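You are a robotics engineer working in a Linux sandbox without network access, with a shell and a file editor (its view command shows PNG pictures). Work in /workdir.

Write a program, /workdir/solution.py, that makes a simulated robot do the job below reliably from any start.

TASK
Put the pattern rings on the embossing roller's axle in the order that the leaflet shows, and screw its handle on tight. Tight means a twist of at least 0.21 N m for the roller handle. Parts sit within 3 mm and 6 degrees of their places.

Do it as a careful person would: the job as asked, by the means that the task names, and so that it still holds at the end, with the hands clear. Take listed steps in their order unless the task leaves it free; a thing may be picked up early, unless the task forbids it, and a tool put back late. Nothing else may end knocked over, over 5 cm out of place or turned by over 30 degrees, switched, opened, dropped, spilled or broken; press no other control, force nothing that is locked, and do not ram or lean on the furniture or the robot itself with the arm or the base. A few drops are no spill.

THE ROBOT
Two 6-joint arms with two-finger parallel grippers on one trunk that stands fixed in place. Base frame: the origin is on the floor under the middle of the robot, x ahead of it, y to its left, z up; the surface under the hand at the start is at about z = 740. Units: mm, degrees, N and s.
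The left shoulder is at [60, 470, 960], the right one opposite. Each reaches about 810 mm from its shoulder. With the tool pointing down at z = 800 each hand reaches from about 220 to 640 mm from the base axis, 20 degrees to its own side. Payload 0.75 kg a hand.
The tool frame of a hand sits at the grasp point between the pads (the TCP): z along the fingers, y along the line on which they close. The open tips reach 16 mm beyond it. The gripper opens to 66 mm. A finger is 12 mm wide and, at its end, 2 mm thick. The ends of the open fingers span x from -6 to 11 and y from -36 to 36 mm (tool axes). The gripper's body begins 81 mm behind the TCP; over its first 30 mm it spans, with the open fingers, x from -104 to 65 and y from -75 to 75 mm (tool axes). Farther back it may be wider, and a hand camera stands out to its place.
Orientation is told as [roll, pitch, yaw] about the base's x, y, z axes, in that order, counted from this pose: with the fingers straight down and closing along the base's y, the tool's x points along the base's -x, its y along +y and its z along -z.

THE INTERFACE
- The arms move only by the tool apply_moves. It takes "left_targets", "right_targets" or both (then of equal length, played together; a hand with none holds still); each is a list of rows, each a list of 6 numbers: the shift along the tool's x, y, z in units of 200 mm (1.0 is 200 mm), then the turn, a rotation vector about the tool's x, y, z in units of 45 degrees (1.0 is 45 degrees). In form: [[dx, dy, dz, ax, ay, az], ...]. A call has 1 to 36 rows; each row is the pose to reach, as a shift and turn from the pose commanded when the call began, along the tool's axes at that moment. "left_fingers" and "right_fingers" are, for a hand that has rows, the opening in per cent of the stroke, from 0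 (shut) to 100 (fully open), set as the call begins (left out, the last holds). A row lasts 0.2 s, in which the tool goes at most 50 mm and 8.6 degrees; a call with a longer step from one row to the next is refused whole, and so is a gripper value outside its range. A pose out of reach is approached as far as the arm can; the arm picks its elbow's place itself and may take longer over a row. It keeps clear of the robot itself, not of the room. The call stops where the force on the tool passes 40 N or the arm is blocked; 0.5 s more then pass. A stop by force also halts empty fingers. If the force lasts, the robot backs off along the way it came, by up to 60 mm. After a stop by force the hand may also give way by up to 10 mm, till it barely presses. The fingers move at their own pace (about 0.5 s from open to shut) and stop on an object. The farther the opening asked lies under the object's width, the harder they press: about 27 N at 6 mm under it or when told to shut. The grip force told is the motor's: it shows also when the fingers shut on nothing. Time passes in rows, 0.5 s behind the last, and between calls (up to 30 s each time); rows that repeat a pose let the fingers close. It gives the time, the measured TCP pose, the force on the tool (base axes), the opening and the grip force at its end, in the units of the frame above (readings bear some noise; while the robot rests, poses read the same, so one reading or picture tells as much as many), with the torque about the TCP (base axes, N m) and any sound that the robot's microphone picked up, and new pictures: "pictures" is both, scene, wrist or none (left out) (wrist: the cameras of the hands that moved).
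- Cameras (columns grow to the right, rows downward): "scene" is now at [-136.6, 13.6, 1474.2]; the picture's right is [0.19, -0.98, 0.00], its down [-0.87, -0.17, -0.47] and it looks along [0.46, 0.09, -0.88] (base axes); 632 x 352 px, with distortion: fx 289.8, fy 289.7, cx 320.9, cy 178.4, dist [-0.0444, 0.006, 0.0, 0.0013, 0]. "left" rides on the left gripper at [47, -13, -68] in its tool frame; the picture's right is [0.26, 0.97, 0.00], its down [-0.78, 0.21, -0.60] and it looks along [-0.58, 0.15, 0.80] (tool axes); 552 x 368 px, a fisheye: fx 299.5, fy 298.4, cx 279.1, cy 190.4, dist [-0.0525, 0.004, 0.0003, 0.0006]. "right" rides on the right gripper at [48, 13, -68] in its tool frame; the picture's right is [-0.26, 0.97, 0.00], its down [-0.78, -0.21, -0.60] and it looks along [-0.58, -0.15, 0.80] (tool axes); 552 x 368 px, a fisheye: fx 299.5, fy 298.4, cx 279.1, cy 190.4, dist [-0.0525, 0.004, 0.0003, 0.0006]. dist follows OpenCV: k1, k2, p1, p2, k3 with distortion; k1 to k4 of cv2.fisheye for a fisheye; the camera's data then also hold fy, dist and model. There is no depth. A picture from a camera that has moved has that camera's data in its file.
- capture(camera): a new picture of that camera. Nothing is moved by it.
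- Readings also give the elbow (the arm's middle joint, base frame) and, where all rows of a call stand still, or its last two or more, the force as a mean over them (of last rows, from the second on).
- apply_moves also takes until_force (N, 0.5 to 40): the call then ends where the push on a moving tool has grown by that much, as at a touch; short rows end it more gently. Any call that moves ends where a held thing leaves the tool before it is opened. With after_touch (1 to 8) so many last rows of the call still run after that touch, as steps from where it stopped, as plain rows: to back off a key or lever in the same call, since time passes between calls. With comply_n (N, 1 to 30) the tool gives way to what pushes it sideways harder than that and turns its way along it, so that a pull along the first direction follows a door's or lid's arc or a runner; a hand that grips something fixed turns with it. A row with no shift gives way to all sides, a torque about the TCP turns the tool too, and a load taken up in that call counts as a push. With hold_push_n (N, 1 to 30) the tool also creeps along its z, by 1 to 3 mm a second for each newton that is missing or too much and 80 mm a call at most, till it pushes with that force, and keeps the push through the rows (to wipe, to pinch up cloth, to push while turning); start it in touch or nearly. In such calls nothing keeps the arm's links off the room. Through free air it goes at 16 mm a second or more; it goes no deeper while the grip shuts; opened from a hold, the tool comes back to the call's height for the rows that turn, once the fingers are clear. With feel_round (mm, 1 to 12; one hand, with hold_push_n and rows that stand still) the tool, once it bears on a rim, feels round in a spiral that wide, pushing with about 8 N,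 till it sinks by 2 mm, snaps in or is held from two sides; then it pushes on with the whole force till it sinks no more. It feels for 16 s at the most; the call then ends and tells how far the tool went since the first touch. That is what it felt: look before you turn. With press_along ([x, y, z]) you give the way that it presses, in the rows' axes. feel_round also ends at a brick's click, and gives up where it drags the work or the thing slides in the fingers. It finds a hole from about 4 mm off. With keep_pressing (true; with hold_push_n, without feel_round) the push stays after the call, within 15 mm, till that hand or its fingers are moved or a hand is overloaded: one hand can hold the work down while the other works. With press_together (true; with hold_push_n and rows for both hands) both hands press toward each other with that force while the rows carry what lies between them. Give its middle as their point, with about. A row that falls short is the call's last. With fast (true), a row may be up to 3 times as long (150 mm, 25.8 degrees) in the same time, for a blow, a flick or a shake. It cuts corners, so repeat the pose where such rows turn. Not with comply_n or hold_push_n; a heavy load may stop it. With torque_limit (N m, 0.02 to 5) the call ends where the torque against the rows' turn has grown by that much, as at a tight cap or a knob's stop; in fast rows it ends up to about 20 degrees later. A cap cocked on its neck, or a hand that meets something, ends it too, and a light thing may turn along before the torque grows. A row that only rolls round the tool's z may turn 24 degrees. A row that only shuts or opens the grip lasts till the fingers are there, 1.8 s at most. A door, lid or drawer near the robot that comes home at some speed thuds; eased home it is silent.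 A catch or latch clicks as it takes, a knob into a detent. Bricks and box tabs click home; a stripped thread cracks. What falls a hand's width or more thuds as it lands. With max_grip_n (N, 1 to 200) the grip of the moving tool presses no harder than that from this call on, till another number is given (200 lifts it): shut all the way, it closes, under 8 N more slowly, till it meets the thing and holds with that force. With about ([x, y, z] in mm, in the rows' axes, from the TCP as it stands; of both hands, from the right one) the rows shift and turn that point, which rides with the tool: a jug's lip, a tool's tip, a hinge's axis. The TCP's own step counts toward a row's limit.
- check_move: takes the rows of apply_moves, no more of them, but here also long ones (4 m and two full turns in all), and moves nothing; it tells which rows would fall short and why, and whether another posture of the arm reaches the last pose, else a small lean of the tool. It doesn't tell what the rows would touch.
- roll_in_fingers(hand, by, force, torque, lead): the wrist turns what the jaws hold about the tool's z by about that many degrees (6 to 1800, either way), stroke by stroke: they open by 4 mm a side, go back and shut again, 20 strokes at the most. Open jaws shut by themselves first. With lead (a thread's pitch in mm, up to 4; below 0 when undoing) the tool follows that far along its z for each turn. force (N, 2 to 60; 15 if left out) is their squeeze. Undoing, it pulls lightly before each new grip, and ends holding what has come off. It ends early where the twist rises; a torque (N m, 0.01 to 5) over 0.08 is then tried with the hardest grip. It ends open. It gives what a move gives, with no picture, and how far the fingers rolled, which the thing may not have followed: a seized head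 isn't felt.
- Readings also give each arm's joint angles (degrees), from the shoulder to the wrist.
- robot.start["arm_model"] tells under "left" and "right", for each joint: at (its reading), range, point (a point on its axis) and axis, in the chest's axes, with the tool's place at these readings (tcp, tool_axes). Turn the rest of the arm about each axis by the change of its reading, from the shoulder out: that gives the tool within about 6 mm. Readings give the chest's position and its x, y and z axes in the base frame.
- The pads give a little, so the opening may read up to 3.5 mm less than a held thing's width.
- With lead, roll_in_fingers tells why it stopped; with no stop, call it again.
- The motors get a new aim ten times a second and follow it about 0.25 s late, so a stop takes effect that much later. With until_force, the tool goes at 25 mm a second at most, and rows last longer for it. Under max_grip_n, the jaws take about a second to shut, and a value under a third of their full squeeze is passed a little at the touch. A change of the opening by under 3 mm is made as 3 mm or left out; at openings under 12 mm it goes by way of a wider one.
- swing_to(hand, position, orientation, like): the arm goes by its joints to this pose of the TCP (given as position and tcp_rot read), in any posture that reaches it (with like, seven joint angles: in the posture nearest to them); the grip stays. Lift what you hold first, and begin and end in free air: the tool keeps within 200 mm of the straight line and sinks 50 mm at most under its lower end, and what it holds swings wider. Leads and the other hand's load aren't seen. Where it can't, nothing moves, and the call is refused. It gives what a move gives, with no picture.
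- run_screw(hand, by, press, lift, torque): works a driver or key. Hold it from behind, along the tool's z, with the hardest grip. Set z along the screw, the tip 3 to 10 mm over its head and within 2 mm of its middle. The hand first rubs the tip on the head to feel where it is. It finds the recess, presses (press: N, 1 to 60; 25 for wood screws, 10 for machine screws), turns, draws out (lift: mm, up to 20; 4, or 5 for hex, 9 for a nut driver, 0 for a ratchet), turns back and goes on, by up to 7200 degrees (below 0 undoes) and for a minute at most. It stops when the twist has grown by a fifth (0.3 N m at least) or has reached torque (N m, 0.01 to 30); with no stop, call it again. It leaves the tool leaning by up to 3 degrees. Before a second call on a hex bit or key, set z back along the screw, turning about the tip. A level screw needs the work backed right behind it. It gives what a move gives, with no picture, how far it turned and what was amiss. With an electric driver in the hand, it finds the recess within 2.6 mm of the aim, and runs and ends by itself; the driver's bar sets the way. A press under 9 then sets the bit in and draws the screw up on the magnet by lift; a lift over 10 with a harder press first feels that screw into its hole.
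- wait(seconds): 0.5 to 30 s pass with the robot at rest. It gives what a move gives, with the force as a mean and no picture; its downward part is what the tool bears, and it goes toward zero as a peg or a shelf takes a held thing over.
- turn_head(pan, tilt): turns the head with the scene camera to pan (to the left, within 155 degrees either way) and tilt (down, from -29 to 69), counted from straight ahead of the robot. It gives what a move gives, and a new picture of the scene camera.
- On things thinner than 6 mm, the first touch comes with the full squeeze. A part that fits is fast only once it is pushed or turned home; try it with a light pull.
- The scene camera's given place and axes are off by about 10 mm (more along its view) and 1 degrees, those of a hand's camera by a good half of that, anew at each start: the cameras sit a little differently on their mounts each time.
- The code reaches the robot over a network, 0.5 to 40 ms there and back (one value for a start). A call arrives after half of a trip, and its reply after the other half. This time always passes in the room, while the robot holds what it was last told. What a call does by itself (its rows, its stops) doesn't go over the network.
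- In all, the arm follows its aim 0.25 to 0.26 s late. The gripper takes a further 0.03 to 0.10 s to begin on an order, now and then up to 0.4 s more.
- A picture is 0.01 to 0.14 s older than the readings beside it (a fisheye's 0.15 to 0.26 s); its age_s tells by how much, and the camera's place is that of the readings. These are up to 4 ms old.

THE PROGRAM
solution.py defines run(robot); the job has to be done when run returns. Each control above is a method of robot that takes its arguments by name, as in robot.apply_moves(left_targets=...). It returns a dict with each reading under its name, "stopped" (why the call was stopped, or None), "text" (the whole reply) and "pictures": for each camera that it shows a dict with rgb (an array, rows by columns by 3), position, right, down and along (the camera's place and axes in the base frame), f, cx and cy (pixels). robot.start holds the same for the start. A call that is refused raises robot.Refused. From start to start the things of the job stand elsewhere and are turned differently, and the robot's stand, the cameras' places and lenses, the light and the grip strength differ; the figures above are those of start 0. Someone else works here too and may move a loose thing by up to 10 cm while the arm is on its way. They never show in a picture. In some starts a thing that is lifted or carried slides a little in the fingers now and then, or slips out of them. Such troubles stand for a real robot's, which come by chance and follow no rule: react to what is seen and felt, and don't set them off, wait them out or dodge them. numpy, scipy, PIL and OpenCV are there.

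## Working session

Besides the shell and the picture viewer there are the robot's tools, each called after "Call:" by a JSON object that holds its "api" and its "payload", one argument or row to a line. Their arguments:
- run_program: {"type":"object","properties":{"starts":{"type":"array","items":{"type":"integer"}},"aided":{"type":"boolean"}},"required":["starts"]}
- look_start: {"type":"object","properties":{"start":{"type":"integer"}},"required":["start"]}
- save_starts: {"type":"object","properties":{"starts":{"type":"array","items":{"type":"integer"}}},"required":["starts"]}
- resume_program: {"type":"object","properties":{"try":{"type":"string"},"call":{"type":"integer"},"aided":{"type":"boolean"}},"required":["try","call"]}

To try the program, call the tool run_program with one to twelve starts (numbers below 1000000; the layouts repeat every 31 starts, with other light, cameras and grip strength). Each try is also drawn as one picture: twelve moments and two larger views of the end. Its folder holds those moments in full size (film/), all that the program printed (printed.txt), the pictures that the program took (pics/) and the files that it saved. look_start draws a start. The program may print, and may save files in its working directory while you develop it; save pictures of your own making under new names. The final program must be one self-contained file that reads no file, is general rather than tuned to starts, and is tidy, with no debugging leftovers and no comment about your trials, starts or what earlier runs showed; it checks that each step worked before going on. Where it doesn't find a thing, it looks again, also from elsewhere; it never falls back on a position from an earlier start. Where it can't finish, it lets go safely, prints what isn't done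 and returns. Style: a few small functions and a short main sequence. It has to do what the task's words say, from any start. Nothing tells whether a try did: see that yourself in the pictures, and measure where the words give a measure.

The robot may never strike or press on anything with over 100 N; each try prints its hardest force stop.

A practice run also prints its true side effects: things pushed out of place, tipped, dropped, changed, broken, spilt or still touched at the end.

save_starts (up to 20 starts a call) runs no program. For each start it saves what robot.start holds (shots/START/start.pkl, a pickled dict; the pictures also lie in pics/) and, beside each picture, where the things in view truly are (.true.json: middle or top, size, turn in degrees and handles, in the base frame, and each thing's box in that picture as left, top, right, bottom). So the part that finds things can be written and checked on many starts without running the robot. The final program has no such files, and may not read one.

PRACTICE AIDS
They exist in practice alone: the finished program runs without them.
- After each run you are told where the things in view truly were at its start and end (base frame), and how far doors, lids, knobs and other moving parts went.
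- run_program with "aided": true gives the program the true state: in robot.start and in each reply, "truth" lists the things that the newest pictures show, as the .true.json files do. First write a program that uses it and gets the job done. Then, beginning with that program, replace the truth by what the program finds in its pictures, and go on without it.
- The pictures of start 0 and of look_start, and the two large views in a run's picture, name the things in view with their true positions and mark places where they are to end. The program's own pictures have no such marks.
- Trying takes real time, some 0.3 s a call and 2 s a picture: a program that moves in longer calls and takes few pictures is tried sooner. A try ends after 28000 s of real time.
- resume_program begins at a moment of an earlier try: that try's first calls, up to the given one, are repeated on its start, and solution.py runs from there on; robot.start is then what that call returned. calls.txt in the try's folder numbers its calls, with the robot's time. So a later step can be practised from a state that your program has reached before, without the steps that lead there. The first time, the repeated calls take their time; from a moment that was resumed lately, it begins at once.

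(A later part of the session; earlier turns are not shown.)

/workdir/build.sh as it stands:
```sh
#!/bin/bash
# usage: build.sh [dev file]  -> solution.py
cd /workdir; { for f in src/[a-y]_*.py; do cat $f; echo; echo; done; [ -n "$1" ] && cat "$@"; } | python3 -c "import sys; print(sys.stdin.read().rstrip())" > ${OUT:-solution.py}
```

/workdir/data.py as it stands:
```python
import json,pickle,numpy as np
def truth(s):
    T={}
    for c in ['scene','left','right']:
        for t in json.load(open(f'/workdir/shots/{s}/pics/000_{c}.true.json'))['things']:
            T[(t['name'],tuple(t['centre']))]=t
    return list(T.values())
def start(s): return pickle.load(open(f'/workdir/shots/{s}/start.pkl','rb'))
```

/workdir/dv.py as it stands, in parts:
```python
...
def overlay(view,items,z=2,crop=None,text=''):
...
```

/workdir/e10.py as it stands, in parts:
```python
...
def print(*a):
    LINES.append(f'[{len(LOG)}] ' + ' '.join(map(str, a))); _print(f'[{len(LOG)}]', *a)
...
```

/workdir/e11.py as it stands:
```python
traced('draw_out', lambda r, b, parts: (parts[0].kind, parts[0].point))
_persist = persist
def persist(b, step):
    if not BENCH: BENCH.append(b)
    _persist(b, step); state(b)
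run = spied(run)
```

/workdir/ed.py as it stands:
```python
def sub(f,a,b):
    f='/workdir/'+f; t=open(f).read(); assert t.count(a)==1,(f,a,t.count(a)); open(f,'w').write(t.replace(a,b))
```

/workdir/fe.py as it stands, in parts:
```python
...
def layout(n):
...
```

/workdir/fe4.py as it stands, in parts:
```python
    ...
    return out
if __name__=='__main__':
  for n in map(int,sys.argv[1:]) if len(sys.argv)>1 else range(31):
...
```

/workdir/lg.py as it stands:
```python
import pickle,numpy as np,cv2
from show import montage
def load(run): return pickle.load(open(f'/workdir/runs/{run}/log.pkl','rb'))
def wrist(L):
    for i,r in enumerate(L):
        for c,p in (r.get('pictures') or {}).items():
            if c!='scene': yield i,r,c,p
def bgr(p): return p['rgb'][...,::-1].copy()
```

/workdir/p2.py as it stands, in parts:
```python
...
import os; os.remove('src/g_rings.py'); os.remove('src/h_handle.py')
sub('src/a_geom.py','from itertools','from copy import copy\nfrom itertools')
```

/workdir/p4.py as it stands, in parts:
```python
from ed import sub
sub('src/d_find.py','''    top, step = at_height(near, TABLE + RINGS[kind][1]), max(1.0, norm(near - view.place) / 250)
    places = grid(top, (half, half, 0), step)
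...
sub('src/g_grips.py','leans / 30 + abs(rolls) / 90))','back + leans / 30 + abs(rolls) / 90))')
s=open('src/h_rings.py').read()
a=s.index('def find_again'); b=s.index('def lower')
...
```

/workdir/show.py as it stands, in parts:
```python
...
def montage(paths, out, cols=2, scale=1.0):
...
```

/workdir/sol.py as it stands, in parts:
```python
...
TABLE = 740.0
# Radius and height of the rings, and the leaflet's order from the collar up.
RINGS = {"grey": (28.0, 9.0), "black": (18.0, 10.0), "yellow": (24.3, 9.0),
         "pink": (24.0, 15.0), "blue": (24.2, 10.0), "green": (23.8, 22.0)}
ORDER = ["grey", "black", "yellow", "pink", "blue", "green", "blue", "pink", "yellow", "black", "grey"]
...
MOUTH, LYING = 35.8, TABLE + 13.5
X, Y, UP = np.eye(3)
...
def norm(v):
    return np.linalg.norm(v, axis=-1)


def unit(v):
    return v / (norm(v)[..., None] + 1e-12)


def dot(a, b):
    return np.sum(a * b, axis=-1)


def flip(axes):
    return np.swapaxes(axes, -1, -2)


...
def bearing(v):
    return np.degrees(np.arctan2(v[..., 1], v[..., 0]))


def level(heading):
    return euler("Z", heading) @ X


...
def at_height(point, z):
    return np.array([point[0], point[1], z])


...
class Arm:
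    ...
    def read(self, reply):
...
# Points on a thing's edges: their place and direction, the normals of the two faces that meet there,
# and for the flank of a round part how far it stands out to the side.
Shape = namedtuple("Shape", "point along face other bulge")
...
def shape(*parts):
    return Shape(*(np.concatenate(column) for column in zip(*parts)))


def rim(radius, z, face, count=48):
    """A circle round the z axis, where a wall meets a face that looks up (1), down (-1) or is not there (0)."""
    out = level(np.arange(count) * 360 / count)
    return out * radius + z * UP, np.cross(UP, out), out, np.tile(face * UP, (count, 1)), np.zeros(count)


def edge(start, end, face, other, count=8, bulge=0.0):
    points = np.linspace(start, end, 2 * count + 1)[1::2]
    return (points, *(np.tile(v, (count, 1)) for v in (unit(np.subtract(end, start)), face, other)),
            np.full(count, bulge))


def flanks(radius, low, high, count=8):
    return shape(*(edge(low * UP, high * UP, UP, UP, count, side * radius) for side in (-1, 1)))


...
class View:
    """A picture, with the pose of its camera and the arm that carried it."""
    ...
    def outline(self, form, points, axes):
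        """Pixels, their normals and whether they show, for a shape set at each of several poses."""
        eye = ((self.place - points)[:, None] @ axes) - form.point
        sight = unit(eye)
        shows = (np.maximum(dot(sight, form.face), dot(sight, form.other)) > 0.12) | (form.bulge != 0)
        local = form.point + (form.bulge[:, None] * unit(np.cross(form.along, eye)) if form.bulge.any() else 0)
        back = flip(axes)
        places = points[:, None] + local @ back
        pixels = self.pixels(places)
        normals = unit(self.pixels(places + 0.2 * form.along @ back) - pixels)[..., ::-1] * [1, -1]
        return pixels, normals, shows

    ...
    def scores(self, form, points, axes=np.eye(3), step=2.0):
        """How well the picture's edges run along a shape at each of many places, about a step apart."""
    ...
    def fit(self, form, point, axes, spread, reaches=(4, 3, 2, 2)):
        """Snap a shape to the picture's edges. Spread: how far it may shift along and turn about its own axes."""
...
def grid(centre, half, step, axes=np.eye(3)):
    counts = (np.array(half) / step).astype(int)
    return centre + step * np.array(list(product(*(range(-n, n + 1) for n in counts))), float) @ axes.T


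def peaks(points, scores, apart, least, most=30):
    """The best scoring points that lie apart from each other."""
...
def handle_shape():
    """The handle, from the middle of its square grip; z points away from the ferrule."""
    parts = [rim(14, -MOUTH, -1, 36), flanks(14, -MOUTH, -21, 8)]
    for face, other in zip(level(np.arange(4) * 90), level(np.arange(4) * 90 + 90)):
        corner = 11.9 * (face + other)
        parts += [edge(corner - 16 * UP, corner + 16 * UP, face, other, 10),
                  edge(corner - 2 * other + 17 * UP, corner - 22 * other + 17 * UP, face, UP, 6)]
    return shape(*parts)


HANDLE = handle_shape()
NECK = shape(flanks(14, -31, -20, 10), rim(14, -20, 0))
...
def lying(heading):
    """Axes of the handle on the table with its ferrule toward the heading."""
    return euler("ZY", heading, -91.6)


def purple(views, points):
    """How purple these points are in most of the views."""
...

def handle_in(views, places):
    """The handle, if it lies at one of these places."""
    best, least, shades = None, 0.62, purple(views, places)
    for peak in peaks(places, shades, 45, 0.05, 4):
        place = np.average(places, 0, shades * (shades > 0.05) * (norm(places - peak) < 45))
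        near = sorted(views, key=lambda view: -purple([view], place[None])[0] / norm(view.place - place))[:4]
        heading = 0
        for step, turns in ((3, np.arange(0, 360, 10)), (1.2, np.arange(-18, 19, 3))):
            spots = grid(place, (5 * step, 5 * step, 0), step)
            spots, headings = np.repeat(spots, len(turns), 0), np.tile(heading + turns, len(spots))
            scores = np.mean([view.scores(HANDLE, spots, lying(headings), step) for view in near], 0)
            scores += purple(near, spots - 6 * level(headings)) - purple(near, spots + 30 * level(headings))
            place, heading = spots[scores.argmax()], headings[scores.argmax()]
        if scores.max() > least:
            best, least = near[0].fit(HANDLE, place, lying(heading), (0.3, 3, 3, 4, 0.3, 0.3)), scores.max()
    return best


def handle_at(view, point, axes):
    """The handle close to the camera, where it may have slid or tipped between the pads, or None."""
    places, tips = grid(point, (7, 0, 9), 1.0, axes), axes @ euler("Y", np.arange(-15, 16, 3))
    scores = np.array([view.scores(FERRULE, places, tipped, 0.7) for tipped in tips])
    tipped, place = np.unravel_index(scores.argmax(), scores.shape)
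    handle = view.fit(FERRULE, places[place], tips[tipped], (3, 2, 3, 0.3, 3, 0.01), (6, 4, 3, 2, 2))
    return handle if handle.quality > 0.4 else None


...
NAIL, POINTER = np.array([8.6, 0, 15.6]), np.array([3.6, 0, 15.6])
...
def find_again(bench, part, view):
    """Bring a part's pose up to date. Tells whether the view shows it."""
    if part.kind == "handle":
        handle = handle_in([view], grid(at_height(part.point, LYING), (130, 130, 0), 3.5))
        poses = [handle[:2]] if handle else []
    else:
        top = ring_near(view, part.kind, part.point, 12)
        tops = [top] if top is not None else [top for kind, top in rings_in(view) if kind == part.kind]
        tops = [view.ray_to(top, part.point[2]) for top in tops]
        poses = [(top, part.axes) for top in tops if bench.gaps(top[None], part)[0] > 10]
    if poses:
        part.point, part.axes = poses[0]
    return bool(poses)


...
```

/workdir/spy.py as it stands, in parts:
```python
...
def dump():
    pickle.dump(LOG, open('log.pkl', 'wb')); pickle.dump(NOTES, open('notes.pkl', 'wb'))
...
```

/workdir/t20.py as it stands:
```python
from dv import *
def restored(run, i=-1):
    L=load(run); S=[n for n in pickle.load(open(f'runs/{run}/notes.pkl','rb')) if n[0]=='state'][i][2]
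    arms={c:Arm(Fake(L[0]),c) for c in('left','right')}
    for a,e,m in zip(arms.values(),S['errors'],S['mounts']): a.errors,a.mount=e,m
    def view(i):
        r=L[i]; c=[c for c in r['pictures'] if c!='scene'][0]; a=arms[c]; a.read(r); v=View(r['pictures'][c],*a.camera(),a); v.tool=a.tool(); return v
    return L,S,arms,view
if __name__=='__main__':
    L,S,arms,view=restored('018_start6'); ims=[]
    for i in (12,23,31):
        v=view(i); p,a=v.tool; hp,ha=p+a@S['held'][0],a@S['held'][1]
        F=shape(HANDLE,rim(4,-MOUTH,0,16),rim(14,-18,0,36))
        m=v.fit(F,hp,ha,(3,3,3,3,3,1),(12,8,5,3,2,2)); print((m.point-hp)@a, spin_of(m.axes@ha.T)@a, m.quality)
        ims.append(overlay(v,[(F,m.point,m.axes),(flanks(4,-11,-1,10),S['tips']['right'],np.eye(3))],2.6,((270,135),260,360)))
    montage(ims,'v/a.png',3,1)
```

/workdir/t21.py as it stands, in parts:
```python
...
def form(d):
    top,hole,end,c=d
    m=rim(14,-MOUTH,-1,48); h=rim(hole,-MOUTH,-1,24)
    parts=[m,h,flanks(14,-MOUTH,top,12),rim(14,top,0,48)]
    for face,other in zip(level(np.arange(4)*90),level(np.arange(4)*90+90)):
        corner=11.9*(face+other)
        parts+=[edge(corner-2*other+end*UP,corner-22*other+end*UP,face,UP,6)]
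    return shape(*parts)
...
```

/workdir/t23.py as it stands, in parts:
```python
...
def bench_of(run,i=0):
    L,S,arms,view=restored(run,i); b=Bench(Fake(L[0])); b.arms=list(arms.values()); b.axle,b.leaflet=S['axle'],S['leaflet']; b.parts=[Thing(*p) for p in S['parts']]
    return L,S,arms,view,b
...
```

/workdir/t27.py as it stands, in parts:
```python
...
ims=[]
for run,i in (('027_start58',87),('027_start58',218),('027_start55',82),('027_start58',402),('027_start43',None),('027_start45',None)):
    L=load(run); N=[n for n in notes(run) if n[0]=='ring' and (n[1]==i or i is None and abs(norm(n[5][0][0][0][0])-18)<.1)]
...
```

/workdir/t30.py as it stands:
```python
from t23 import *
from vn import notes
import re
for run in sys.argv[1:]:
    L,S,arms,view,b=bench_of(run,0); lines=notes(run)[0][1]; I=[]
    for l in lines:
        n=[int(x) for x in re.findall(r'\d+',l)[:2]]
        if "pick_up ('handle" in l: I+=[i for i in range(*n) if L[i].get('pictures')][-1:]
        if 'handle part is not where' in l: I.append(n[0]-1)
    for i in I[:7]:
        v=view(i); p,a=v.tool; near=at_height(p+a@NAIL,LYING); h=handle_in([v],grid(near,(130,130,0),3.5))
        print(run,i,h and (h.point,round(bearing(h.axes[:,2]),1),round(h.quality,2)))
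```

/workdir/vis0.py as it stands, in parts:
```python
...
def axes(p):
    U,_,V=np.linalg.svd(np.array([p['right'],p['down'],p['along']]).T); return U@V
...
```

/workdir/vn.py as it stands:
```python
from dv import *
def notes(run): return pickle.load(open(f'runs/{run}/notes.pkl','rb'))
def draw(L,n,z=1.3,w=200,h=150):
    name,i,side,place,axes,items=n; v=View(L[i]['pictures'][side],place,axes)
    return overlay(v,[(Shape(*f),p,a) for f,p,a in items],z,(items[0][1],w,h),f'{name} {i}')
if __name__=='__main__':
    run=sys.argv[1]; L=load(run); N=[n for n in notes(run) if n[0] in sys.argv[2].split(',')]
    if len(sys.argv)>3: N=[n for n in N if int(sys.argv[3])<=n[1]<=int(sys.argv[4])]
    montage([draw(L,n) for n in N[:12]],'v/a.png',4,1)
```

```bash
cd /workdir && cat > t26.py <<'E'
from t23 import *
ims=[]
for run,i in (('027_start55',520),('027_start58',743),('027_start43',361),('027_start31',341)):
    L,S,arms,view,b=bench_of(run,0); v=view(i); p,a=v.tool; near=p+a@NAIL
    places=grid(at_height(near,LYING),(130,130,0),3.5); pu=purple([v],places); P=peaks(places,pu,45,.05,4)
    place,heading=np.average(places,0,pu*(pu>.05)*(norm(places-P[0])<45)),0; print(run,place-near)
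    for step,turns in ((3,np.arange(0,360,10)),(1.2,np.arange(-18,19,3))):
        spots=grid(place,(5*step,5*step,0),step); spots,headings=np.repeat(spots,len(turns),0),np.tile(heading+turns,len(spots))
        s1=v.scores(HANDLE,spots,lying(headings),step); s2=purple([v],spots-6*level(headings))-purple([v],spots+30*level(headings)); k=(s1+s2).argmax(); place,heading=spots[k],headings[k]; print(s1[k].round(2),s2[k].round(2),place-near,heading)
    m=v.fit(HANDLE,place,lying(heading),(3,3,3,4,.3,.3),(8,6,4,3,2)); print(m.quality,m.point-place)
    ims.append(overlay(v,[(HANDLE,place,lying(heading))],2,(place,200,200)))
montage(ims,'v/a.png',4,1)
E
python t26.py
```

```text
027_start55 [-20.63   2.6  -34.64]
0.43 0.2 [-35.63  11.6  -34.64] 150
0.26 0.2 [-38.03   9.2  -34.64] 147
0.1958829028583221 [ 4.07 -0.9   3.87]
027_start58 [-17.82   9.53 -34.87]
0.38 0.14 [-11.82   6.53 -34.87] 330
0.49 0.12 [-13.02   6.53 -34.87] 330
0.4572470247547101 [-0.41 -0.54  1.65]
027_start43 [ -7.88 -15.7  -35.31]
0.44 0.2 [-10.88 -15.7  -35.31] 240
0.39 0.2 [ -6.08  -9.7  -35.31] 249
0.31265946477445294 [-0.12  1.18  6.48]
027_start31 [-17.6    1.98 -35.25]
0.49 0.2 [-14.6    1.98 -35.25] 10
0.5 0.2 [-12.2    0.78 -35.25] 1
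0.42860454643631046 [ 1.19 -1.21  3.74]
```

View /workdir/v/a.png

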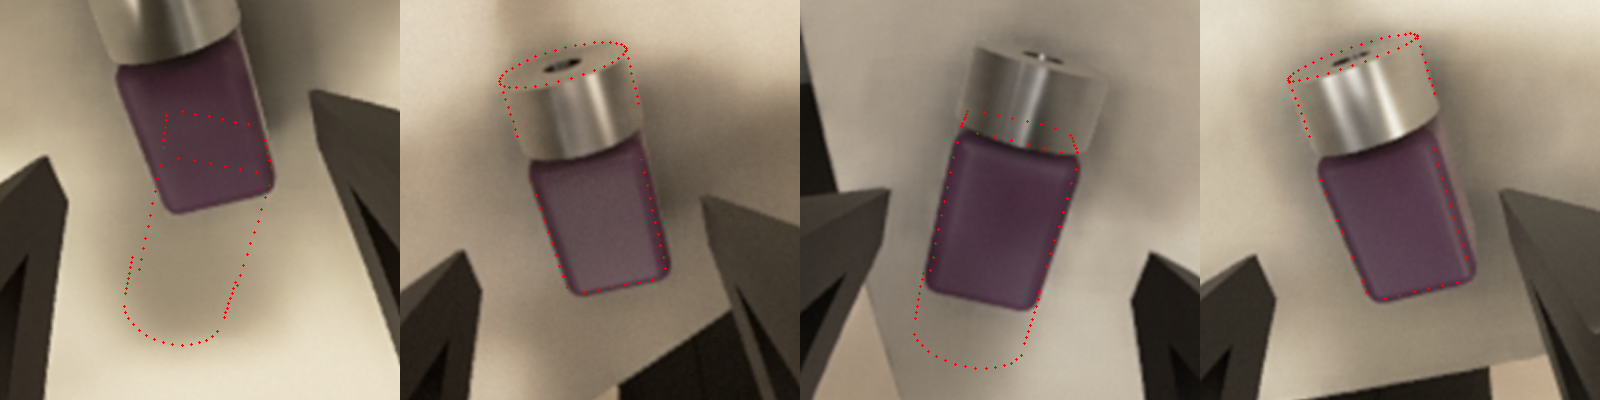

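```bash
cd /workdir && cat > p5.py <<'E'
from ed import sub
sub('src/c_vision.py','''        sight = unit(eye)
        shows = (np.maximum(dot(sight, form.face), dot(sight, form.other)) > 0.12) | (form.bulge != 0)
        local = form.point + (form.bulge[:, None] * unit(np.cross(form.along, eye)) if form.bulge.any() else 0)
        back = flip(axes)
        places = points[:, None] + local @ back
''','''        sight, out = unit(eye), form.bulge[:, None] * unit(np.cross(form.along, eye))
        shows = np.where(form.bulge == 0, np.maximum(dot(sight, form.face), dot(sight, form.other)) > 0.12,
                         np.minimum(dot(out, form.face), dot(out, form.other)) > -0.01)
        back = flip(axes)
        places = points[:, None] + (form.point + out) @ back
''')
sub('src/c_vision.py','and for the flank of a round part how far it stands out to the side.','and for a rounded edge or flank how far it stands out to the side.')
E
python p5.py; OUT=sol.py ./build.sh; cat > t31.py <<'E'
from t23 import *
from vn import notes
import re,glob,fe
D=[]
for d in sorted(glob.glob('runs/02[47]*')):
    run=d[5:]; L,S,arms,view,b=bench_of(run,0); lines=notes(run)[0][1]; I=[]
    h=[p for p in b.parts if p.kind=='handle']; t=[p for p in fe.layout(int(run.split('start')[1])%31).parts if p.kind=='handle']
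    print(run,h and (h[0].point,round(bearing(h[0].axes[:,2]))),t and (t[0].point,round(bearing(t[0].axes[:,2]))))
    V=[view(i) for i,r,c,p in wrist(L) if 0<i<33]
    D.append((run,'survey',[(v.picture,v.place,v.axes) for v in V],h[0].point,bearing(h[0].axes[:,2])+180))
    for l in lines:
        n=[int(x) for x in re.findall(r'\d+',l)[:2]]
        if "pick_up ('handle" in l: I+=[i for i in range(*n) if L[i].get('pictures')][-1:]
        if 'handle part is not where' in l: I.append(n[0]-1)
    for i in sorted(set(I[:2]+I[-1:])):
        v=view(i); p,a=v.tool; D.append((run,i,[(v.picture,v.place,v.axes)],at_height(p+a@NAIL,LYING),None))
pickle.dump(D,open('v/handles.pkl','wb'))
E
python t31.py
```

```text
024_start0 (array([ 677.42, -273.01,  753.48]), 157) (array([ 675.78, -272.34,  753.5 ]), 156)
024_start12 (array([ 638.03, -214.38,  753.48]), -168) (array([ 640.14, -220.56,  753.5 ]), -170)
024_start14 (array([ 663.92, -153.12,  753.48]), 65) (array([ 658.8 , -147.85,  753.5 ]), 65)
024_start23 (array([ 459.66, -290.94,  753.46]), -22) (array([ 464.34, -286.37,  753.5 ]), -22)
024_start24 (array([ 538.39, -211.93,  753.49]), 175) (array([ 536.04, -207.22,  753.5 ]), 175)
024_start5 (array([ 459.7 , -274.17,  753.5 ]), -59) (array([ 454.5 , -277.79,  753.5 ]), -60)
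027_start31 (array([ 677.57, -273.95,  753.51]), 157) (array([ 675.78, -272.34,  753.5 ]), 156)
027_start33 (array([ 385.92, -179.46,  753.46]), -10) (array([ 385.86, -176.56,  753.5 ]), -10)
027_start43 (array([ 637.82, -216.75,  753.47]), -170) (array([ 640.14, -220.56,  753.5 ]), -170)
027_start45 (array([ 663.9 , -150.84,  753.48]), 65) (array([ 658.8 , -147.85,  753.5 ]), 65)
027_start55 (array([ 537.54, -211.98,  753.52]), 175) (array([ 536.04, -207.22,  753.5 ]), 175)
027_start58 (array([532.22, -54.77, 753.54]), 52) (array([533.78, -53.11, 753.5 ]), 50)
```

```bash
cd /workdir && cat > t32.py <<'E'
from dv import *
D=pickle.load(open('v/handles.pkl','rb'))
def form(w=13,r=3,end=18,j=-20,hole=True,junction=True):
    parts=[rim(14,-MOUTH,-1,36),flanks(14,-MOUTH,j-1,8)]
    if hole: parts.append(rim(4,-MOUTH,-1,10)[:2]+(np.tile(-UP,(10,1)),np.tile(-UP,(10,1)),np.zeros(10)))
    if junction: parts.append(rim(14,j,0,36))
    for face,other in zip(level(np.arange(4)*90),level(np.arange(4)*90+90)):
        c=(w-r)*(face+other); top=(end-r)*UP
        for s in(-r,r): parts+=[edge(c+(j+4)*UP,c+top,face,other,10,s),edge(c+top,c+top-2*(w-r)*other,face,UP,8,s)]
    return shape(*parts)
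def find(views,places,F):
    shades=purple(views,places); peak=peaks(places,shades,45,.05,4)[0]
    place0=np.average(places,0,shades*(shades>.05)*(norm(places-peak)<45))
    near=sorted(views,key=lambda v:-purple([v],place0[None])[0]/norm(v.place-place0))[:4]
    def go(place,heading,first):
        for step,turns in ((3,first),(1.2,np.arange(-18,19,3))):
            spots=grid(place,(5*step,5*step,0),step); spots,headings=np.repeat(spots,len(turns),0),np.tile(heading+turns,len(spots))
            s=np.mean([v.scores(F,spots,lying(headings),step) for v in near],0)+purple(near,spots-6*level(headings))-purple(near,spots+30*level(headings))
            place,heading=spots[s.argmax()],headings[s.argmax()]
        return s.max(),place,heading
    a=go(place0,0,np.arange(0,360,10)); b=go(place0,a[2]+180,np.arange(-130,131,10))
    return a,b,near
if __name__=='__main__':
    ims=[]; F=form()
    for run,i,V,p,h in D:
        views=[View(*v) for v in V]; out=[]
        for f in (HANDLE,F):
            a,b,near=find(views,grid(p,(130,130,0),3.5),f); out.append(f'{a[0]:.2f}/{b[0]:.2f} h{a[2]%360}')
        print(run[4:],i,*out,sep='  ',flush=True)
        if i!='survey': ims.append(overlay(near[0],[(F,a[1],lying(a[2]))],1.6,(a[1]+9*level(a[2]),135,150),f'{run[9:]} {i}'))
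    montage(ims[:18],'v/a.png',6,1)
E
python t32.py
```

```text
start0  survey  0.48/0.46 h170  0.55/0.50 h251
start12  survey  0.84/0.62 h10  0.93/0.54 h10
start14  survey  0.87/0.59 h247  0.84/0.61 h244
start23  survey  0.81/0.50 h157  0.75/0.51 h157
start23  376  0.80/0.55 h157  0.84/0.63 h160
start24  survey  0.73/0.56 h356  0.79/0.52 h354
start5  survey  0.90/0.55 h120  0.89/0.54 h120
start5  439  0.83/0.50 h120  0.82/0.54 h120
start31  survey  0.48/0.48 h172  0.56/0.49 h254
start31  323  0.97/0.82 h337  1.00/0.84 h337
start31  341  0.70/0.55 h1  0.68/0.50 h0
start33  survey  0.86/0.53 h170  0.82/0.52 h170
start43  survey  0.85/0.66 h13  0.93/0.57 h13
start43  344  0.85/0.56 h10  0.90/0.58 h10
start43  361  0.59/0.75 h249  0.64/0.68 h247
start45  survey  0.87/0.53 h246  0.84/0.55 h246
start45  554  0.66/0.41 h248  0.73/0.27 h247
start45  559  0.72/0.40 h244  0.76/0.38 h244
start45  593  0.76/0.47 h223  0.77/0.45 h223
start55  survey  0.75/0.57 h356  0.84/0.52 h356
start55  520  0.46/0.77 h147  0.48/0.80 h150
start55  562  0.50/0.77 h175  0.50/0.77 h150
start55  806  0.47/0.75 h150  0.49/0.76 h150
start58  survey  0.62/0.47 h230  0.63/0.43 h230
start58  726  0.78/0.62 h232  0.82/0.65 h232
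start58  743  0.62/0.49 h330  0.54/0.50 h147
start58  1022  0.51/0.60 h150  0.54/0.49 h147
```

```bash
cd /workdir && cat > t33.py <<'E'
from t32 import *
def find(views,places,F):
    shades=purple(views,places); R=[]
    for peak in peaks(places,shades,45,.05,4):
        place0=np.average(places,0,shades*(shades>.05)*(norm(places-peak)<45))
        near=sorted(views,key=lambda v:-purple([v],place0[None])[0]/norm(v.place-place0))[:4]
        for heading in (0,90,180,270):
            place=place0
            for step,half,turns in ((2.5,15,np.arange(-45,45,7.5)),(1,3,np.arange(-6,7,2))):
                spots=grid(place,(half,half,0),step); spots,headings=np.repeat(spots,len(turns),0),np.tile(heading+turns,len(spots))
                s=np.mean([v.scores(F,spots,lying(headings),0.7*step) for v in near],0)+purple(near,spots-6*level(headings))-purple(near,spots+30*level(headings))
                place,heading=spots[s.argmax()],headings[s.argmax()]
            R.append((s.max(),place,heading,near))
    R.sort(key=lambda r:-r[0]); a=R[0]; b=[r for r in R if abs((r[2]-a[2]+180)%360-180)>30 or norm(r[1]-a[1])>15][0]
    return a,b
ims=[]; F=form(); G=form(hole=False); K=form(junction=False)
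for run,i,V,p,h in D:
    if i=='survey' and run[:3]=='024' and run!='024_start0': continue
    views=[View(*v) for v in V]; out=[]; t0=time.time()
    for f in (HANDLE,G,K,F):
        a,b=find(views,grid(p,(130,130,0),3.5),f); out.append(f'{a[0]:.2f}/{b[0]:.2f} h{a[2]%360:.0f}')
    print(run[4:],i,*out,f'{(time.time()-t0)/4:.0f}s',sep='  ',flush=True)
    if i!='survey': ims.append(overlay(a[3][0],[(F,a[1],lying(a[2]))],1.6,(a[1]+9*level(a[2]),135,150),f'{run[9:]} {i}'))
montage(ims[:18],'v/a.png',6,1)
E
python t33.py
```

```text
start0  survey  0.79/0.55 h336  0.84/0.56 h336  0.83/0.56 h336  0.84/0.56 h336  18s
start23  376  0.83/0.52 h158  0.86/0.61 h158  0.88/0.61 h158  0.85/0.61 h158  4s
start5  439  0.78/0.48 h120  0.81/0.50 h120  0.80/0.57 h120  0.81/0.50 h120  1s
start31  survey  0.82/0.61 h336  0.85/0.56 h336  0.87/0.59 h336  0.85/0.56 h336  16s
start31  323  0.95/0.78 h338  1.02/0.83 h336  1.01/0.78 h338  1.02/0.83 h336  2s
start31  341  0.67/0.51 h4  0.66/0.46 h0  0.64/0.52 h2  0.65/0.46 h2  1s
start33  survey  0.89/0.54 h170  0.85/0.55 h170  0.89/0.52 h170  0.84/0.55 h170  17s
start43  survey  0.87/0.65 h12  0.95/0.60 h12  0.95/0.65 h12  0.95/0.58 h12  17s
start43  344  0.81/0.54 h10  0.86/0.58 h10  0.87/0.64 h10  0.86/0.57 h10  3s
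start43  361  0.71/0.54 h68  0.76/0.61 h66  0.77/0.68 h66  0.72/0.61 h66  1s
start45  survey  0.87/0.53 h246  0.86/0.54 h246  0.89/0.56 h246  0.85/0.54 h246  17s
start45  554  0.67/0.44 h246  0.74/0.46 h246  0.73/0.46 h246  0.76/0.45 h246  2s
start45  559  0.72/0.56 h246  0.75/0.52 h246  0.77/0.55 h246  0.78/0.52 h246  2s
start45  593  0.76/0.48 h223  0.83/0.54 h224  0.76/0.57 h224  0.80/0.54 h224  2s
start55  survey  0.76/0.57 h354  0.85/0.55 h356  0.82/0.54 h356  0.85/0.54 h356  17s
start55  520  0.80/0.46 h354  0.83/0.46 h354  0.83/0.51 h354  0.83/0.46 h354  3s
start55  562  0.80/0.55 h354  0.83/0.57 h354  0.86/0.45 h354  0.82/0.57 h354  3s
start55  806  0.77/0.47 h356  0.80/0.48 h354  0.83/0.60 h354  0.79/0.48 h354  3s
Still running in the background as job /tmp/bash_jobs.1000/36563dbf6e47 (pid 5915).
```

```bash
cd /workdir && sleep 100; tail -5 /tmp/bash_jobs.1000/36563dbf6e47/stdout; cat /tmp/bash_jobs.1000/36563dbf6e47/rc
```

```text
start55  806  0.77/0.47 h356  0.80/0.48 h354  0.83/0.60 h354  0.79/0.48 h354  3s
start58  survey  0.63/0.48 h228  0.64/0.45 h230  0.64/0.46 h228  0.63/0.46 h230  17s
start58  726  0.74/0.58 h231  0.80/0.61 h229  0.80/0.58 h232  0.80/0.61 h229  2s
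start58  743  0.60/0.46 h332  0.61/0.57 h330  0.61/0.55 h332  0.62/0.57 h330  1s
start58  1022  0.59/0.48 h332  0.62/0.53 h330  0.63/0.52 h332  0.62/0.53 h330  1s
0
```

View /workdir/v/a.png

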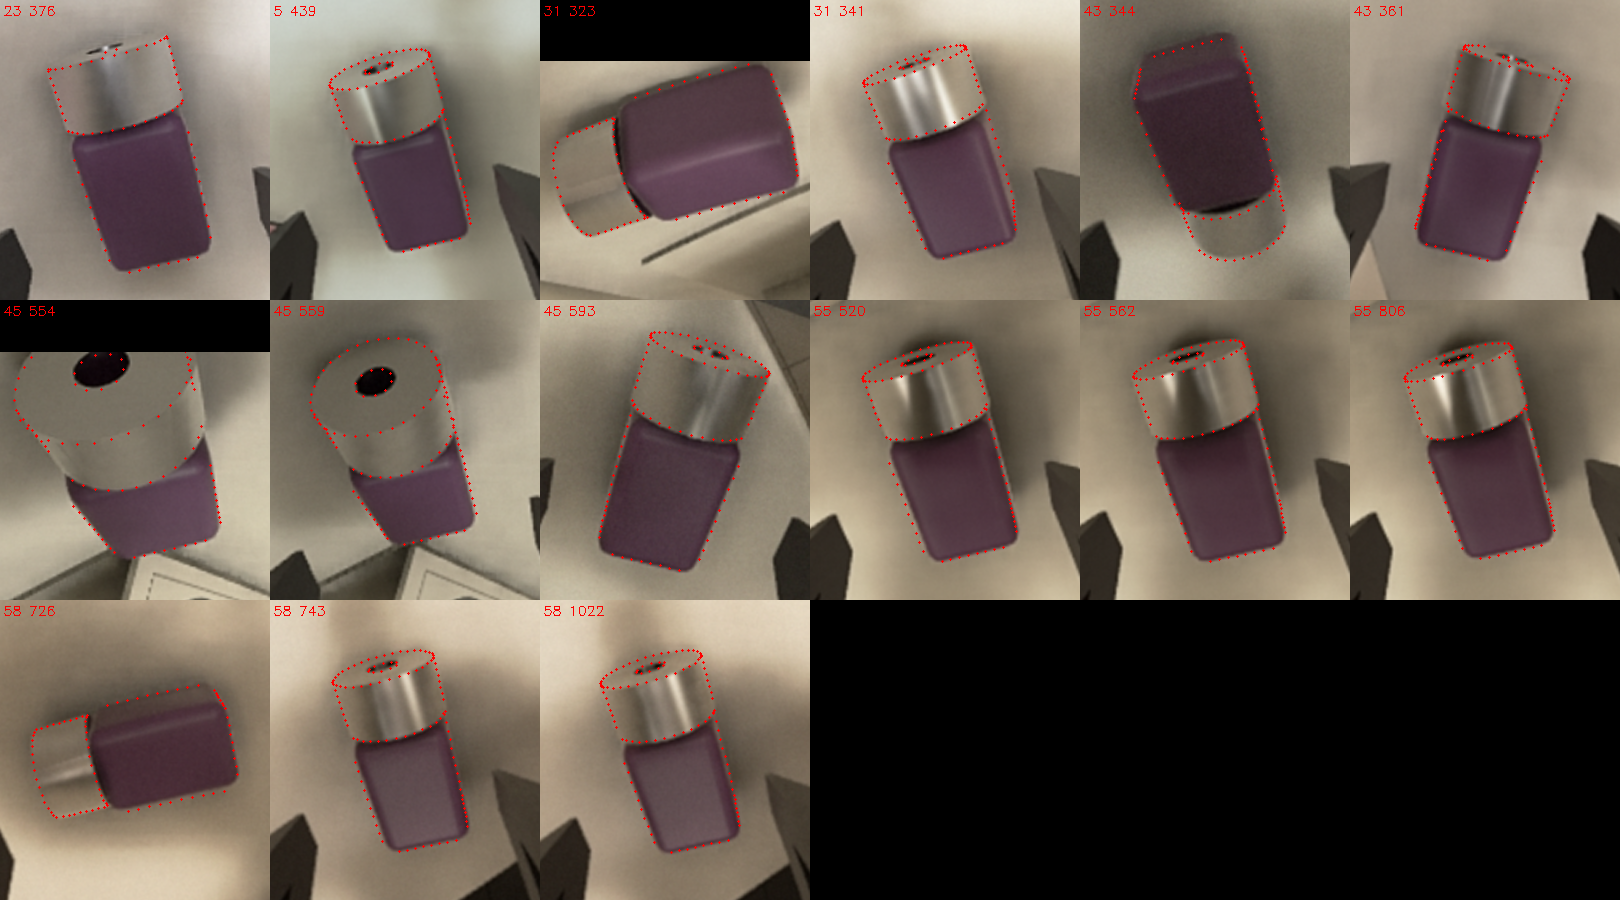

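```bash
cd /workdir && cat > p6.py <<'E'
from ed import sub
s=open('src/d_find.py').read()
a=s.index('    parts = [rim(14, -MOUTH, -1, 36)'); b=s.index('HANDLE = handle_shape()')
s=s[:a]+'''    parts = [rim(14, -MOUTH, -1, 36), flanks(14, -MOUTH, -21, 8), rim(14, -20, 0, 36)]
    for turn, rounding in product((0, 90, 180, 270), (-3, 3)):
        face, other = level(turn), level(turn + 90)
        corner = 9.6 * (face + other) + 15 * UP
        parts += [edge(corner - 31 * UP, corner, face, other, 10, rounding),
                  edge(corner, corner - 19.2 * other, face, UP, 8, rounding)]
    return shape(*parts)


'''+s[b:]
a=s.index('def handle_in'); b=s.index('def handle_at')
s=s[:a]+'''def handle_in(views, places, likely=np.zeros(3)):
    """The handle, if it lies at one of these places. In doubt it is taken to point the likely way."""
    best, least, shades = None, 0.55, purple(views, places)
    for peak, heading in product(peaks(places, shades, 45, 0.05, 4), (0, 90, 180, 270)):
        place = np.average(places, 0, shades * (shades > 0.05) * (norm(places - peak) < 45))
        near = sorted(views, key=lambda view: -purple([view], place[None])[0] / norm(view.place - place))[:4]
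        for step, half, turns in ((3, 15, np.arange(-40, 41, 10)), (1, 3, np.arange(-6, 7, 2))):
            spots = grid(place, (half, half, 0), step)
            spots, headings = np.repeat(spots, len(turns), 0), np.tile(heading + turns, len(spots))
            scores = np.mean([view.scores(HANDLE, spots, lying(headings), 0.7 * step) for view in near], 0)
            scores += purple(near, spots - 6 * level(headings)) - purple(near, spots + 30 * level(headings))
            scores -= 0.06 * level(headings) @ likely
            place, heading = spots[scores.argmax()], headings[scores.argmax()]
        if scores.max() > least:
            best, least = near[0].fit(HANDLE, place, lying(heading), (0.3, 3, 3, 4, 0.3, 0.3)), scores.max()
    return best


'''+s[b:]
open('src/d_find.py','w').write(s)
sub('src/h_rings.py','(130, 130, 0), 3.5))','(130, 130, 0), 3.5), part.axes[:, 2])')
sub('src/a_geom.py','''# Radius and height of the rings''','''# Radius of the rings' faces, their height''')
sub('src/a_geom.py','"black": (18.0','"black": (17.3')
sub('src/a_geom.py','"pink": (24.0','"pink": (23.5')
E
python p6.py && OUT=sol.py ./build.sh && python t30.py 027_start55 027_start58 027_start43 | awk 'NR%3==1' && ./build.sh spy.py e10.py e11.py
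```

```text
027_start55 520 (array([ 536.62, -212.67,  753.76]), 174.5, 0.69)
027_start55 642 (array([ 536.56, -212.75,  753.86]), 174.4, 0.64)
027_start55 764 (array([ 536.67, -212.74,  753.74]), 174.3, 0.65)
027_start58 784 (array([ 256.83, -108.66,  753.77]), 150.9, 0.58)
027_start58 903 (array([ 256.86, -108.57,  753.72]), 150.7, 0.59)
027_start43 361 (array([285.19, 101.54, 753.97]), -112.6, 0.49)
```

Call:
{"api": "run_program", "payload": {
  "starts": [33,58,54,61],
  "aided": true
}}

```text
start 33: the program ran to its end; ended at 2039 s after 1021 calls; force stops 0; side effects: none; picture: runs/028_start33/film.png
truly, at the start (base frame, mm): guide ring middle [335.0, 230.0, 744.0], turned 3.0 degrees; spacer ring middle [454.0, 26.0, 745.0], turned -38.0 degrees; fluted ring middle [612.0, 33.0, 744.0], turned 95.0 degrees; ribbed ring middle [328.0, 71.0, 747.0], turned -81.0 degrees; beaded ring middle [587.0, 265.0, 745.0], turned -21.0 degrees; quilted ring middle [569.0, 164.0, 751.0], turned -80.0 degrees; beaded ring middle [594.0, -84.0, 745.0], turned 64.0 degrees; ribbed ring middle [496.0, 250.0, 747.0], turned 166.0 degrees; fluted ring middle [414.0, 147.0, 744.0], turned -162.0 degrees; spacer ring middle [463.0, -92.0, 745.0], turned -27.0 degrees; guide ring middle [701.0, -226.0, 744.0], turned 16.0 degrees; roller handle middle [377.0, -175.0, 754.0], turned -10.0 degrees; roller axle middle [540.0, 60.0, 845.0], turned -90.0 degrees; sugar rose middle [392.0, 510.0, 781.0], turned -90.0 degrees; short pillar middle [496.0, 510.0, 796.0], turned -90.0 degrees; heart topper middle [444.0, 535.0, 796.0], turned -90.0 degrees
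truly, at the end (base frame, mm): guide ring middle [540.0, 60.0, 806.0], turned 23.0 degrees; spacer ring middle [454.0, 26.0, 745.0], turned -38.0 degrees; fluted ring middle [616.0, 32.0, 744.0], turned 96.0 degrees; ribbed ring middle [539.0, 60.0, 894.0], turned -45.0 degrees; beaded ring middle [540.0, 61.0, 849.0], turned -40.0 degrees; quilted ring middle [540.0, 61.0, 865.0], turned -80.0 degrees; beaded ring middle [540.0, 61.0, 881.0], turned 95.0 degrees; ribbed ring middle [541.0, 60.0, 837.0], turned -180.0 degrees; fluted ring middle [540.0, 60.0, 825.0], turned -141.0 degrees; spacer ring middle [540.0, 60.0, 816.0], turned -30.0 degrees; guide ring middle [701.0, -226.0, 744.0], turned 16.0 degrees; roller handle middle [377.0, -175.0, 754.0], turned -10.0 degrees; sugar rose middle [392.0, 510.0, 781.0], turned -90.0 degrees; heart topper middle [444.0, 535.0, 796.0], turned -90.0 degrees; sugar rose middle [392.0, 560.0, 781.0], turned -90.0 degrees; pink macaron box right front ear middle [366.0, -391.0, 741.0], turned to -0.0 degrees (shut 90.0, open 0.0)
truly, parts that move: pink macaron box right front ear turns from 90 (shut) to 0 (open) degrees: -0 at the start, -0 to -0 on the way, -0 at the end; pink macaron box right side turns from 90 (shut) to 0 (open) degrees: -0 at the start, -0 to -0 on the way, -0 at the end; pink macaron box front wall turns from 90 (shut) to 0 (open) degrees: -0 at the start, -0 to -0 on the way, -0 at the end; pink macaron box wall top turns from 90 (shut) to 0 (open) degrees: -0 at the start, -0 to -0 on the way, -0 at the end; pink macaron box inner wall turns from 90 (shut) to 0 (open) degrees: 0 at the start, 0 to 0 on the way, 0 at the end
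[49] Trying again: the right hand was stopped: out of reach
[101] Trying again: the right hand was stopped: out of reach
[401] Trying again: the yellow part cannot be brought to the axle
[489] Trying again: the yellow part cannot be brought to the axle
[575] Trying again: the yellow part cannot be brought to the axle
[661] Trying again: the yellow part cannot be brought to the axle
[750] Trying again: the yellow part cannot be brought to the axle
[835] Trying again: the yellow part cannot be brought to the axle
[921] Trying again: the yellow part cannot be brought to the axle
[1014] Trying again: the yellow part cannot be brought to the axle
[1014] Not done, as too many attempts failed: 3 rings are not on, and the handle is not tight.

start 58: the program ran to its end; ended at 953 s after 504 calls; force stops 0; side effects: none; picture: runs/028_start58/film.png
truly, at the start (base frame, mm): guide ring middle [332.0, -79.0, 744.0], turned 12.0 degrees; spacer ring middle [276.0, 65.0, 745.0], turned -167.0 degrees; fluted ring middle [249.0, -172.0, 744.0], turned 11.0 degrees; ribbed ring middle [319.0, -310.0, 747.0], turned 131.0 degrees; beaded ring middle [465.0, 186.0, 745.0], turned 72.0 degrees; quilted ring middle [359.0, 49.0, 751.0], turned -142.0 degrees; beaded ring middle [355.0, -223.0, 745.0], turned -80.0 degrees; ribbed ring middle [376.0, 138.0, 747.0], turned -126.0 degrees; fluted ring middle [540.0, -287.0, 744.0], turned 3.0 degrees; spacer ring middle [263.0, 156.0, 745.0], turned -143.0 degrees; guide ring middle [427.0, -307.0, 744.0], turned -170.0 degrees; roller handle middle [528.0, -60.0, 754.0], turned 50.0 degrees; roller axle middle [440.0, -40.0, 845.0], turned -90.0 degrees; pink macaron box inner wall middle [362.0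, -438.0, 741.0], turned to 0.0 degrees (shut 90.0, open 0.0); pink macaron box wall top middle [362.0, -465.0, 741.0], turned to -0.0 degrees (shut 90.0, open 0.0); leaflet middle [700.0, 2.0, 873.0], turned -90.0 degrees
truly, at the end (base frame, mm): guide ring middle [440.0, -39.0, 806.0], turned 19.0 degrees; spacer ring middle [440.0, -39.0, 816.0], turned 153.0 degrees; fluted ring middle [439.0, -40.0, 906.0], turned 70.0 degrees; ribbed ring middle [439.0, -40.0, 894.0], turned 166.0 degrees; beaded ring middle [439.0, -40.0, 882.0], turned 76.0 degrees; quilted ring middle [440.0, -40.0, 866.0], turned -155.0 degrees; beaded ring middle [440.0, -40.0, 850.0], turned -55.0 degrees; ribbed ring middle [440.0, -40.0, 837.0], turned -141.0 degrees; fluted ring middle [439.0, -40.0, 825.0], turned 50.0 degrees; spacer ring middle [439.0, -40.0, 916.0], turned 160.0 degrees; guide ring middle [439.0, -40.0, 925.0], turned -127.0 degrees; roller handle middle [440.0, -40.0, 957.0], turned -178.0 degrees; heart topper middle [344.0, 435.0, 796.0], turned -90.0 degrees; sugar rose middle [292.0, 410.0, 781.0], turned -90.0 degrees; sugar rose middle [292.0, 460.0, 781.0], turned -90.0 degrees; short pillar middle [396.0, 410.0, 796.0], turned -90.0 degrees
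truly, parts that move: pink macaron box inner wall turns from 90 (shut) to 0 (open) degrees: 0 at the start, 0 to 0 on the way, 0 at the end; pink macaron box wall top turns from 90 (shut) to 0 (open) degrees: -0 at the start, -0 to -0 on the way, -0 at the end; pink macaron box right front ear turns from 90 (shut) to 0 (open) degrees: -0 at the start, -0 to -0 on the way, -0 at the end; pink macaron box front wall turns from 90 (shut) to 0 (open) degrees: -0 at the start, -0 to -0 on the way, -0 at the end; pink macaron box left front ear turns from 90 (shut) to 0 (open) degrees: -0 at the start, -0 to -0 on the way, -0 at the end
[440] Trying again: the handle is not yet down on the rings: stopped in row 16 (right hand): the torque grew by the amount asked; the commanded pose is now the measured one
[446] Trying again: the right hand was stopped: out of reach
[495] The rings are on the axle and the handle is tight.

start 54: the program ran to its end; ended at 1341 s after 636 calls; force stops 0; side effects: none; picture: runs/028_start54/film.png
truly, at the start (base frame, mm): guide ring middle [337.0, 195.0, 744.0], turned 1.0 degrees; spacer ring middle [308.0, 74.0, 745.0], turned 164.0 degrees; fluted ring middle [245.0, -10.0, 744.0], turned 120.0 degrees; ribbed ring middle [411.0, -213.0, 747.0], turned -16.0 degrees; beaded ring middle [553.0, 255.0, 745.0], turned -156.0 degrees; quilted ring middle [345.0, -9.0, 751.0], turned -28.0 degrees; beaded ring middle [232.0, 107.0, 745.0], turned -23.0 degrees; ribbed ring middle [473.0, 115.0, 747.0], turned 100.0 degrees; fluted ring middle [456.0, -79.0, 744.0], turned -161.0 degrees; spacer ring middle [509.0, 15.0, 745.0], turned 109.0 degrees; guide ring middle [316.0, -217.0, 744.0], turned -74.0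 degrees; roller handle middle [456.0, -283.0, 754.0], turned -22.0 degrees; roller axle middle [440.0, 10.0, 845.0], turned -90.0 degrees; leaflet middle [667.0, -35.0, 873.0], turned -89.0 degrees; pink macaron box inner wall middle [362.0, -388.0, 741.0], turned to 0.0 degrees (shut 90.0, open 0.0); pink macaron box wall top middle [362.0, -415.0, 741.0], turned to -0.0 degrees (shut 90.0, open 0.0)
truly, at the end (base frame, mm): guide ring middle [440.0, 10.0, 806.0], turned 16.0 degrees; fluted ring middle [439.0, 10.0, 906.0], turned 66.0 degrees; ribbed ring middle [440.0, 9.0, 894.0], turned 19.0 degrees; beaded ring middle [440.0, 10.0, 849.0], turned -159.0 degrees; quilted ring middle [440.0, 10.0, 865.0], turned -19.0 degrees; beaded ring middle [440.0, 10.0, 881.0], turned -95.0 degrees; ribbed ring middle [440.0, 10.0, 837.0], turned 90.0 degrees; fluted ring middle [440.0, 9.0, 825.0], turned -173.0 degrees; spacer ring middle [440.0, 10.0, 915.0], turned 118.0 degrees; guide ring middle [316.0, -217.0, 744.0], turned -74.0 degrees; roller handle middle [456.0, -283.0, 754.0], turned -22.0 degrees; heart topper middle [344.0, 485.0, 796.0], turned -90.0 degrees; sugar rose middle [292.0, 460.0, 781.0], turned -90.0 degrees; short pillar middle [396.0, 460.0, 796.0], turned -90.0 degrees; sugar rose middle [292.0, 510.0, 781.0], turned -90.0 degrees; short pillar middle [396.0, 510.0, 796.0], turned -90.0 degrees
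truly, parts that move: pink macaron box inner wall turns from 90 (shut) to 0 (open) degrees: 0 at the start, 0 to 0 on the way, 0 at the end; pink macaron box wall top turns from 90 (shut) to 0 (open) degrees: -0 at the start, -0 to -0 on the way, -0 at the end; pink macaron box right front ear turns from 90 (shut) to 0 (open) degrees: -0 at the start, -0 to -0 on the way, -0 at the end; pink macaron box front wall turns from 90 (shut) to 0 (open) degrees: -0 at the start, -0 to -0 on the way, -0 at the end; pink macaron box left front ear turns from 90 (shut) to 0 (open) degrees: -0 at the start, -0 to -0 on the way, -0 at the end
[294] Trying again: the grey part is not where it was
[343] Trying again: the grey part is not where it was
[390] Trying again: the grey part is not where it was
[437] Trying again: the grey part is not where it was
[486] Trying again: the grey part is not where it was
[533] Trying again: the grey part is not where it was
[580] Trying again: the grey part is not where it was
[629] Trying again: the grey part is not where it was
[629] Not done, as too many attempts failed: 1 rings are not on, and the handle is not tight.

start 61: the program ran to its end; ended at 1041 s after 533 calls; force stops 0; side effects: none; picture: runs/028_start61/film.png
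truly, at the start (base frame, mm): guide ring middle [551.0, 27.0, 744.0], turned 96.0 degrees; spacer ring middle [388.0, -45.0, 745.0], turned -164.0 degrees; fluted ring middle [286.0, 92.0, 744.0], turned -21.0 degrees; ribbed ring middle [459.0, -209.0, 747.0], turned 39.0 degrees; beaded ring middle [414.0, 228.0, 745.0], turned 144.0 degrees; quilted ring middle [572.0, 112.0, 751.0], turned -101.0 degrees; beaded ring middle [365.0, -227.0, 745.0], turned -171.0 degrees; ribbed ring middle [317.0, 240.0, 747.0], turned 97.0 degrees; fluted ring middle [482.0, 149.0, 744.0], turned -95.0 degrees; spacer ring middle [389.0, 72.0, 745.0], turned 108.0 degrees; guide ring middle [570.0, -145.0, 744.0], turned -91.0 degrees; roller handle middle [478.0, -116.0, 754.0], turned 59.0 degrees; roller axle middle [490.0, 10.0, 845.0], turned -90.0 degrees; pink macaron box inner wall middle [412.0, -388.0, 741.0], turned to 0.0 degrees (shut 90.0, open 0.0); pink macaron box wall top middle [412.0, -415.0, 741.0], turned to -0.0 degrees (shut 90.0, open 0.0); pink macaron box right front ear middle [317.0, -441.0, 741.0], turned to -0.0 degrees (shut 90.0, open 0.0)
truly, at the end (base frame, mm): guide ring middle [490.0, 10.0, 806.0], turned 118.0 degrees; fluted ring middle [490.0, 11.0, 906.0], turned -51.0 degrees; ribbed ring middle [490.0, 10.0, 837.0], turned 74.0 degrees; beaded ring middle [490.0, 11.0, 850.0], turned 148.0 degrees; quilted ring middle [490.0, 11.0, 866.0], turned -112.0 degrees; beaded ring middle [490.0, 11.0, 882.0], turned -142.0 degrees; ribbed ring middle [490.0, 11.0, 894.0], turned 112.0 degrees; fluted ring middle [490.0, 11.0, 825.0], turned -84.0 degrees; spacer ring middle [490.0, 11.0, 916.0], turned 96.0 degrees; guide ring middle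 [490.0, 10.0, 925.0], turned -92.0 degrees; roller handle middle [490.0, 10.0, 957.0], turned -158.0 degrees; sugar rose middle [342.0, 460.0, 781.0], turned -90.0 degrees; heart topper middle [394.0, 485.0, 796.0], turned -90.0 degrees; sugar rose middle [342.0, 510.0, 781.0], turned -90.0 degrees; short pillar middle [446.0, 460.0, 796.0], turned -90.0 degrees; sugar rose middle [342.0, 560.0, 781.0], turned -90.0 degrees
truly, parts that move: pink macaron box inner wall turns from 90 (shut) to 0 (open) degrees: 0 at the start, 0 to 0 on the way, 0 at the end; pink macaron box wall top turns from 90 (shut) to 0 (open) degrees: -0 at the start, -0 to -0 on the way, -0 at the end; pink macaron box right front ear turns from 90 (shut) to 0 (open) degrees: -0 at the start, -0 to -0 on the way, -0 at the end; pink macaron box front wall turns from 90 (shut) to 0 (open) degrees: -0 at the start, -0 to -0 on the way, -0 at the end; pink macaron box left front ear turns from 90 (shut) to 0 (open) degrees: -0 at the start, -0 to -0 on the way, -0 at the end
[54] Trying again: the grey part is not where it was
[469] Trying again: the handle is not yet down on the rings: stopped in row 14 (right hand): the torque grew by the amount asked; the commanded pose is now the measured one
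[475] Trying again: the right hand was stopped: out of reach
[524] The rings are on the axle and the handle is tight.
```

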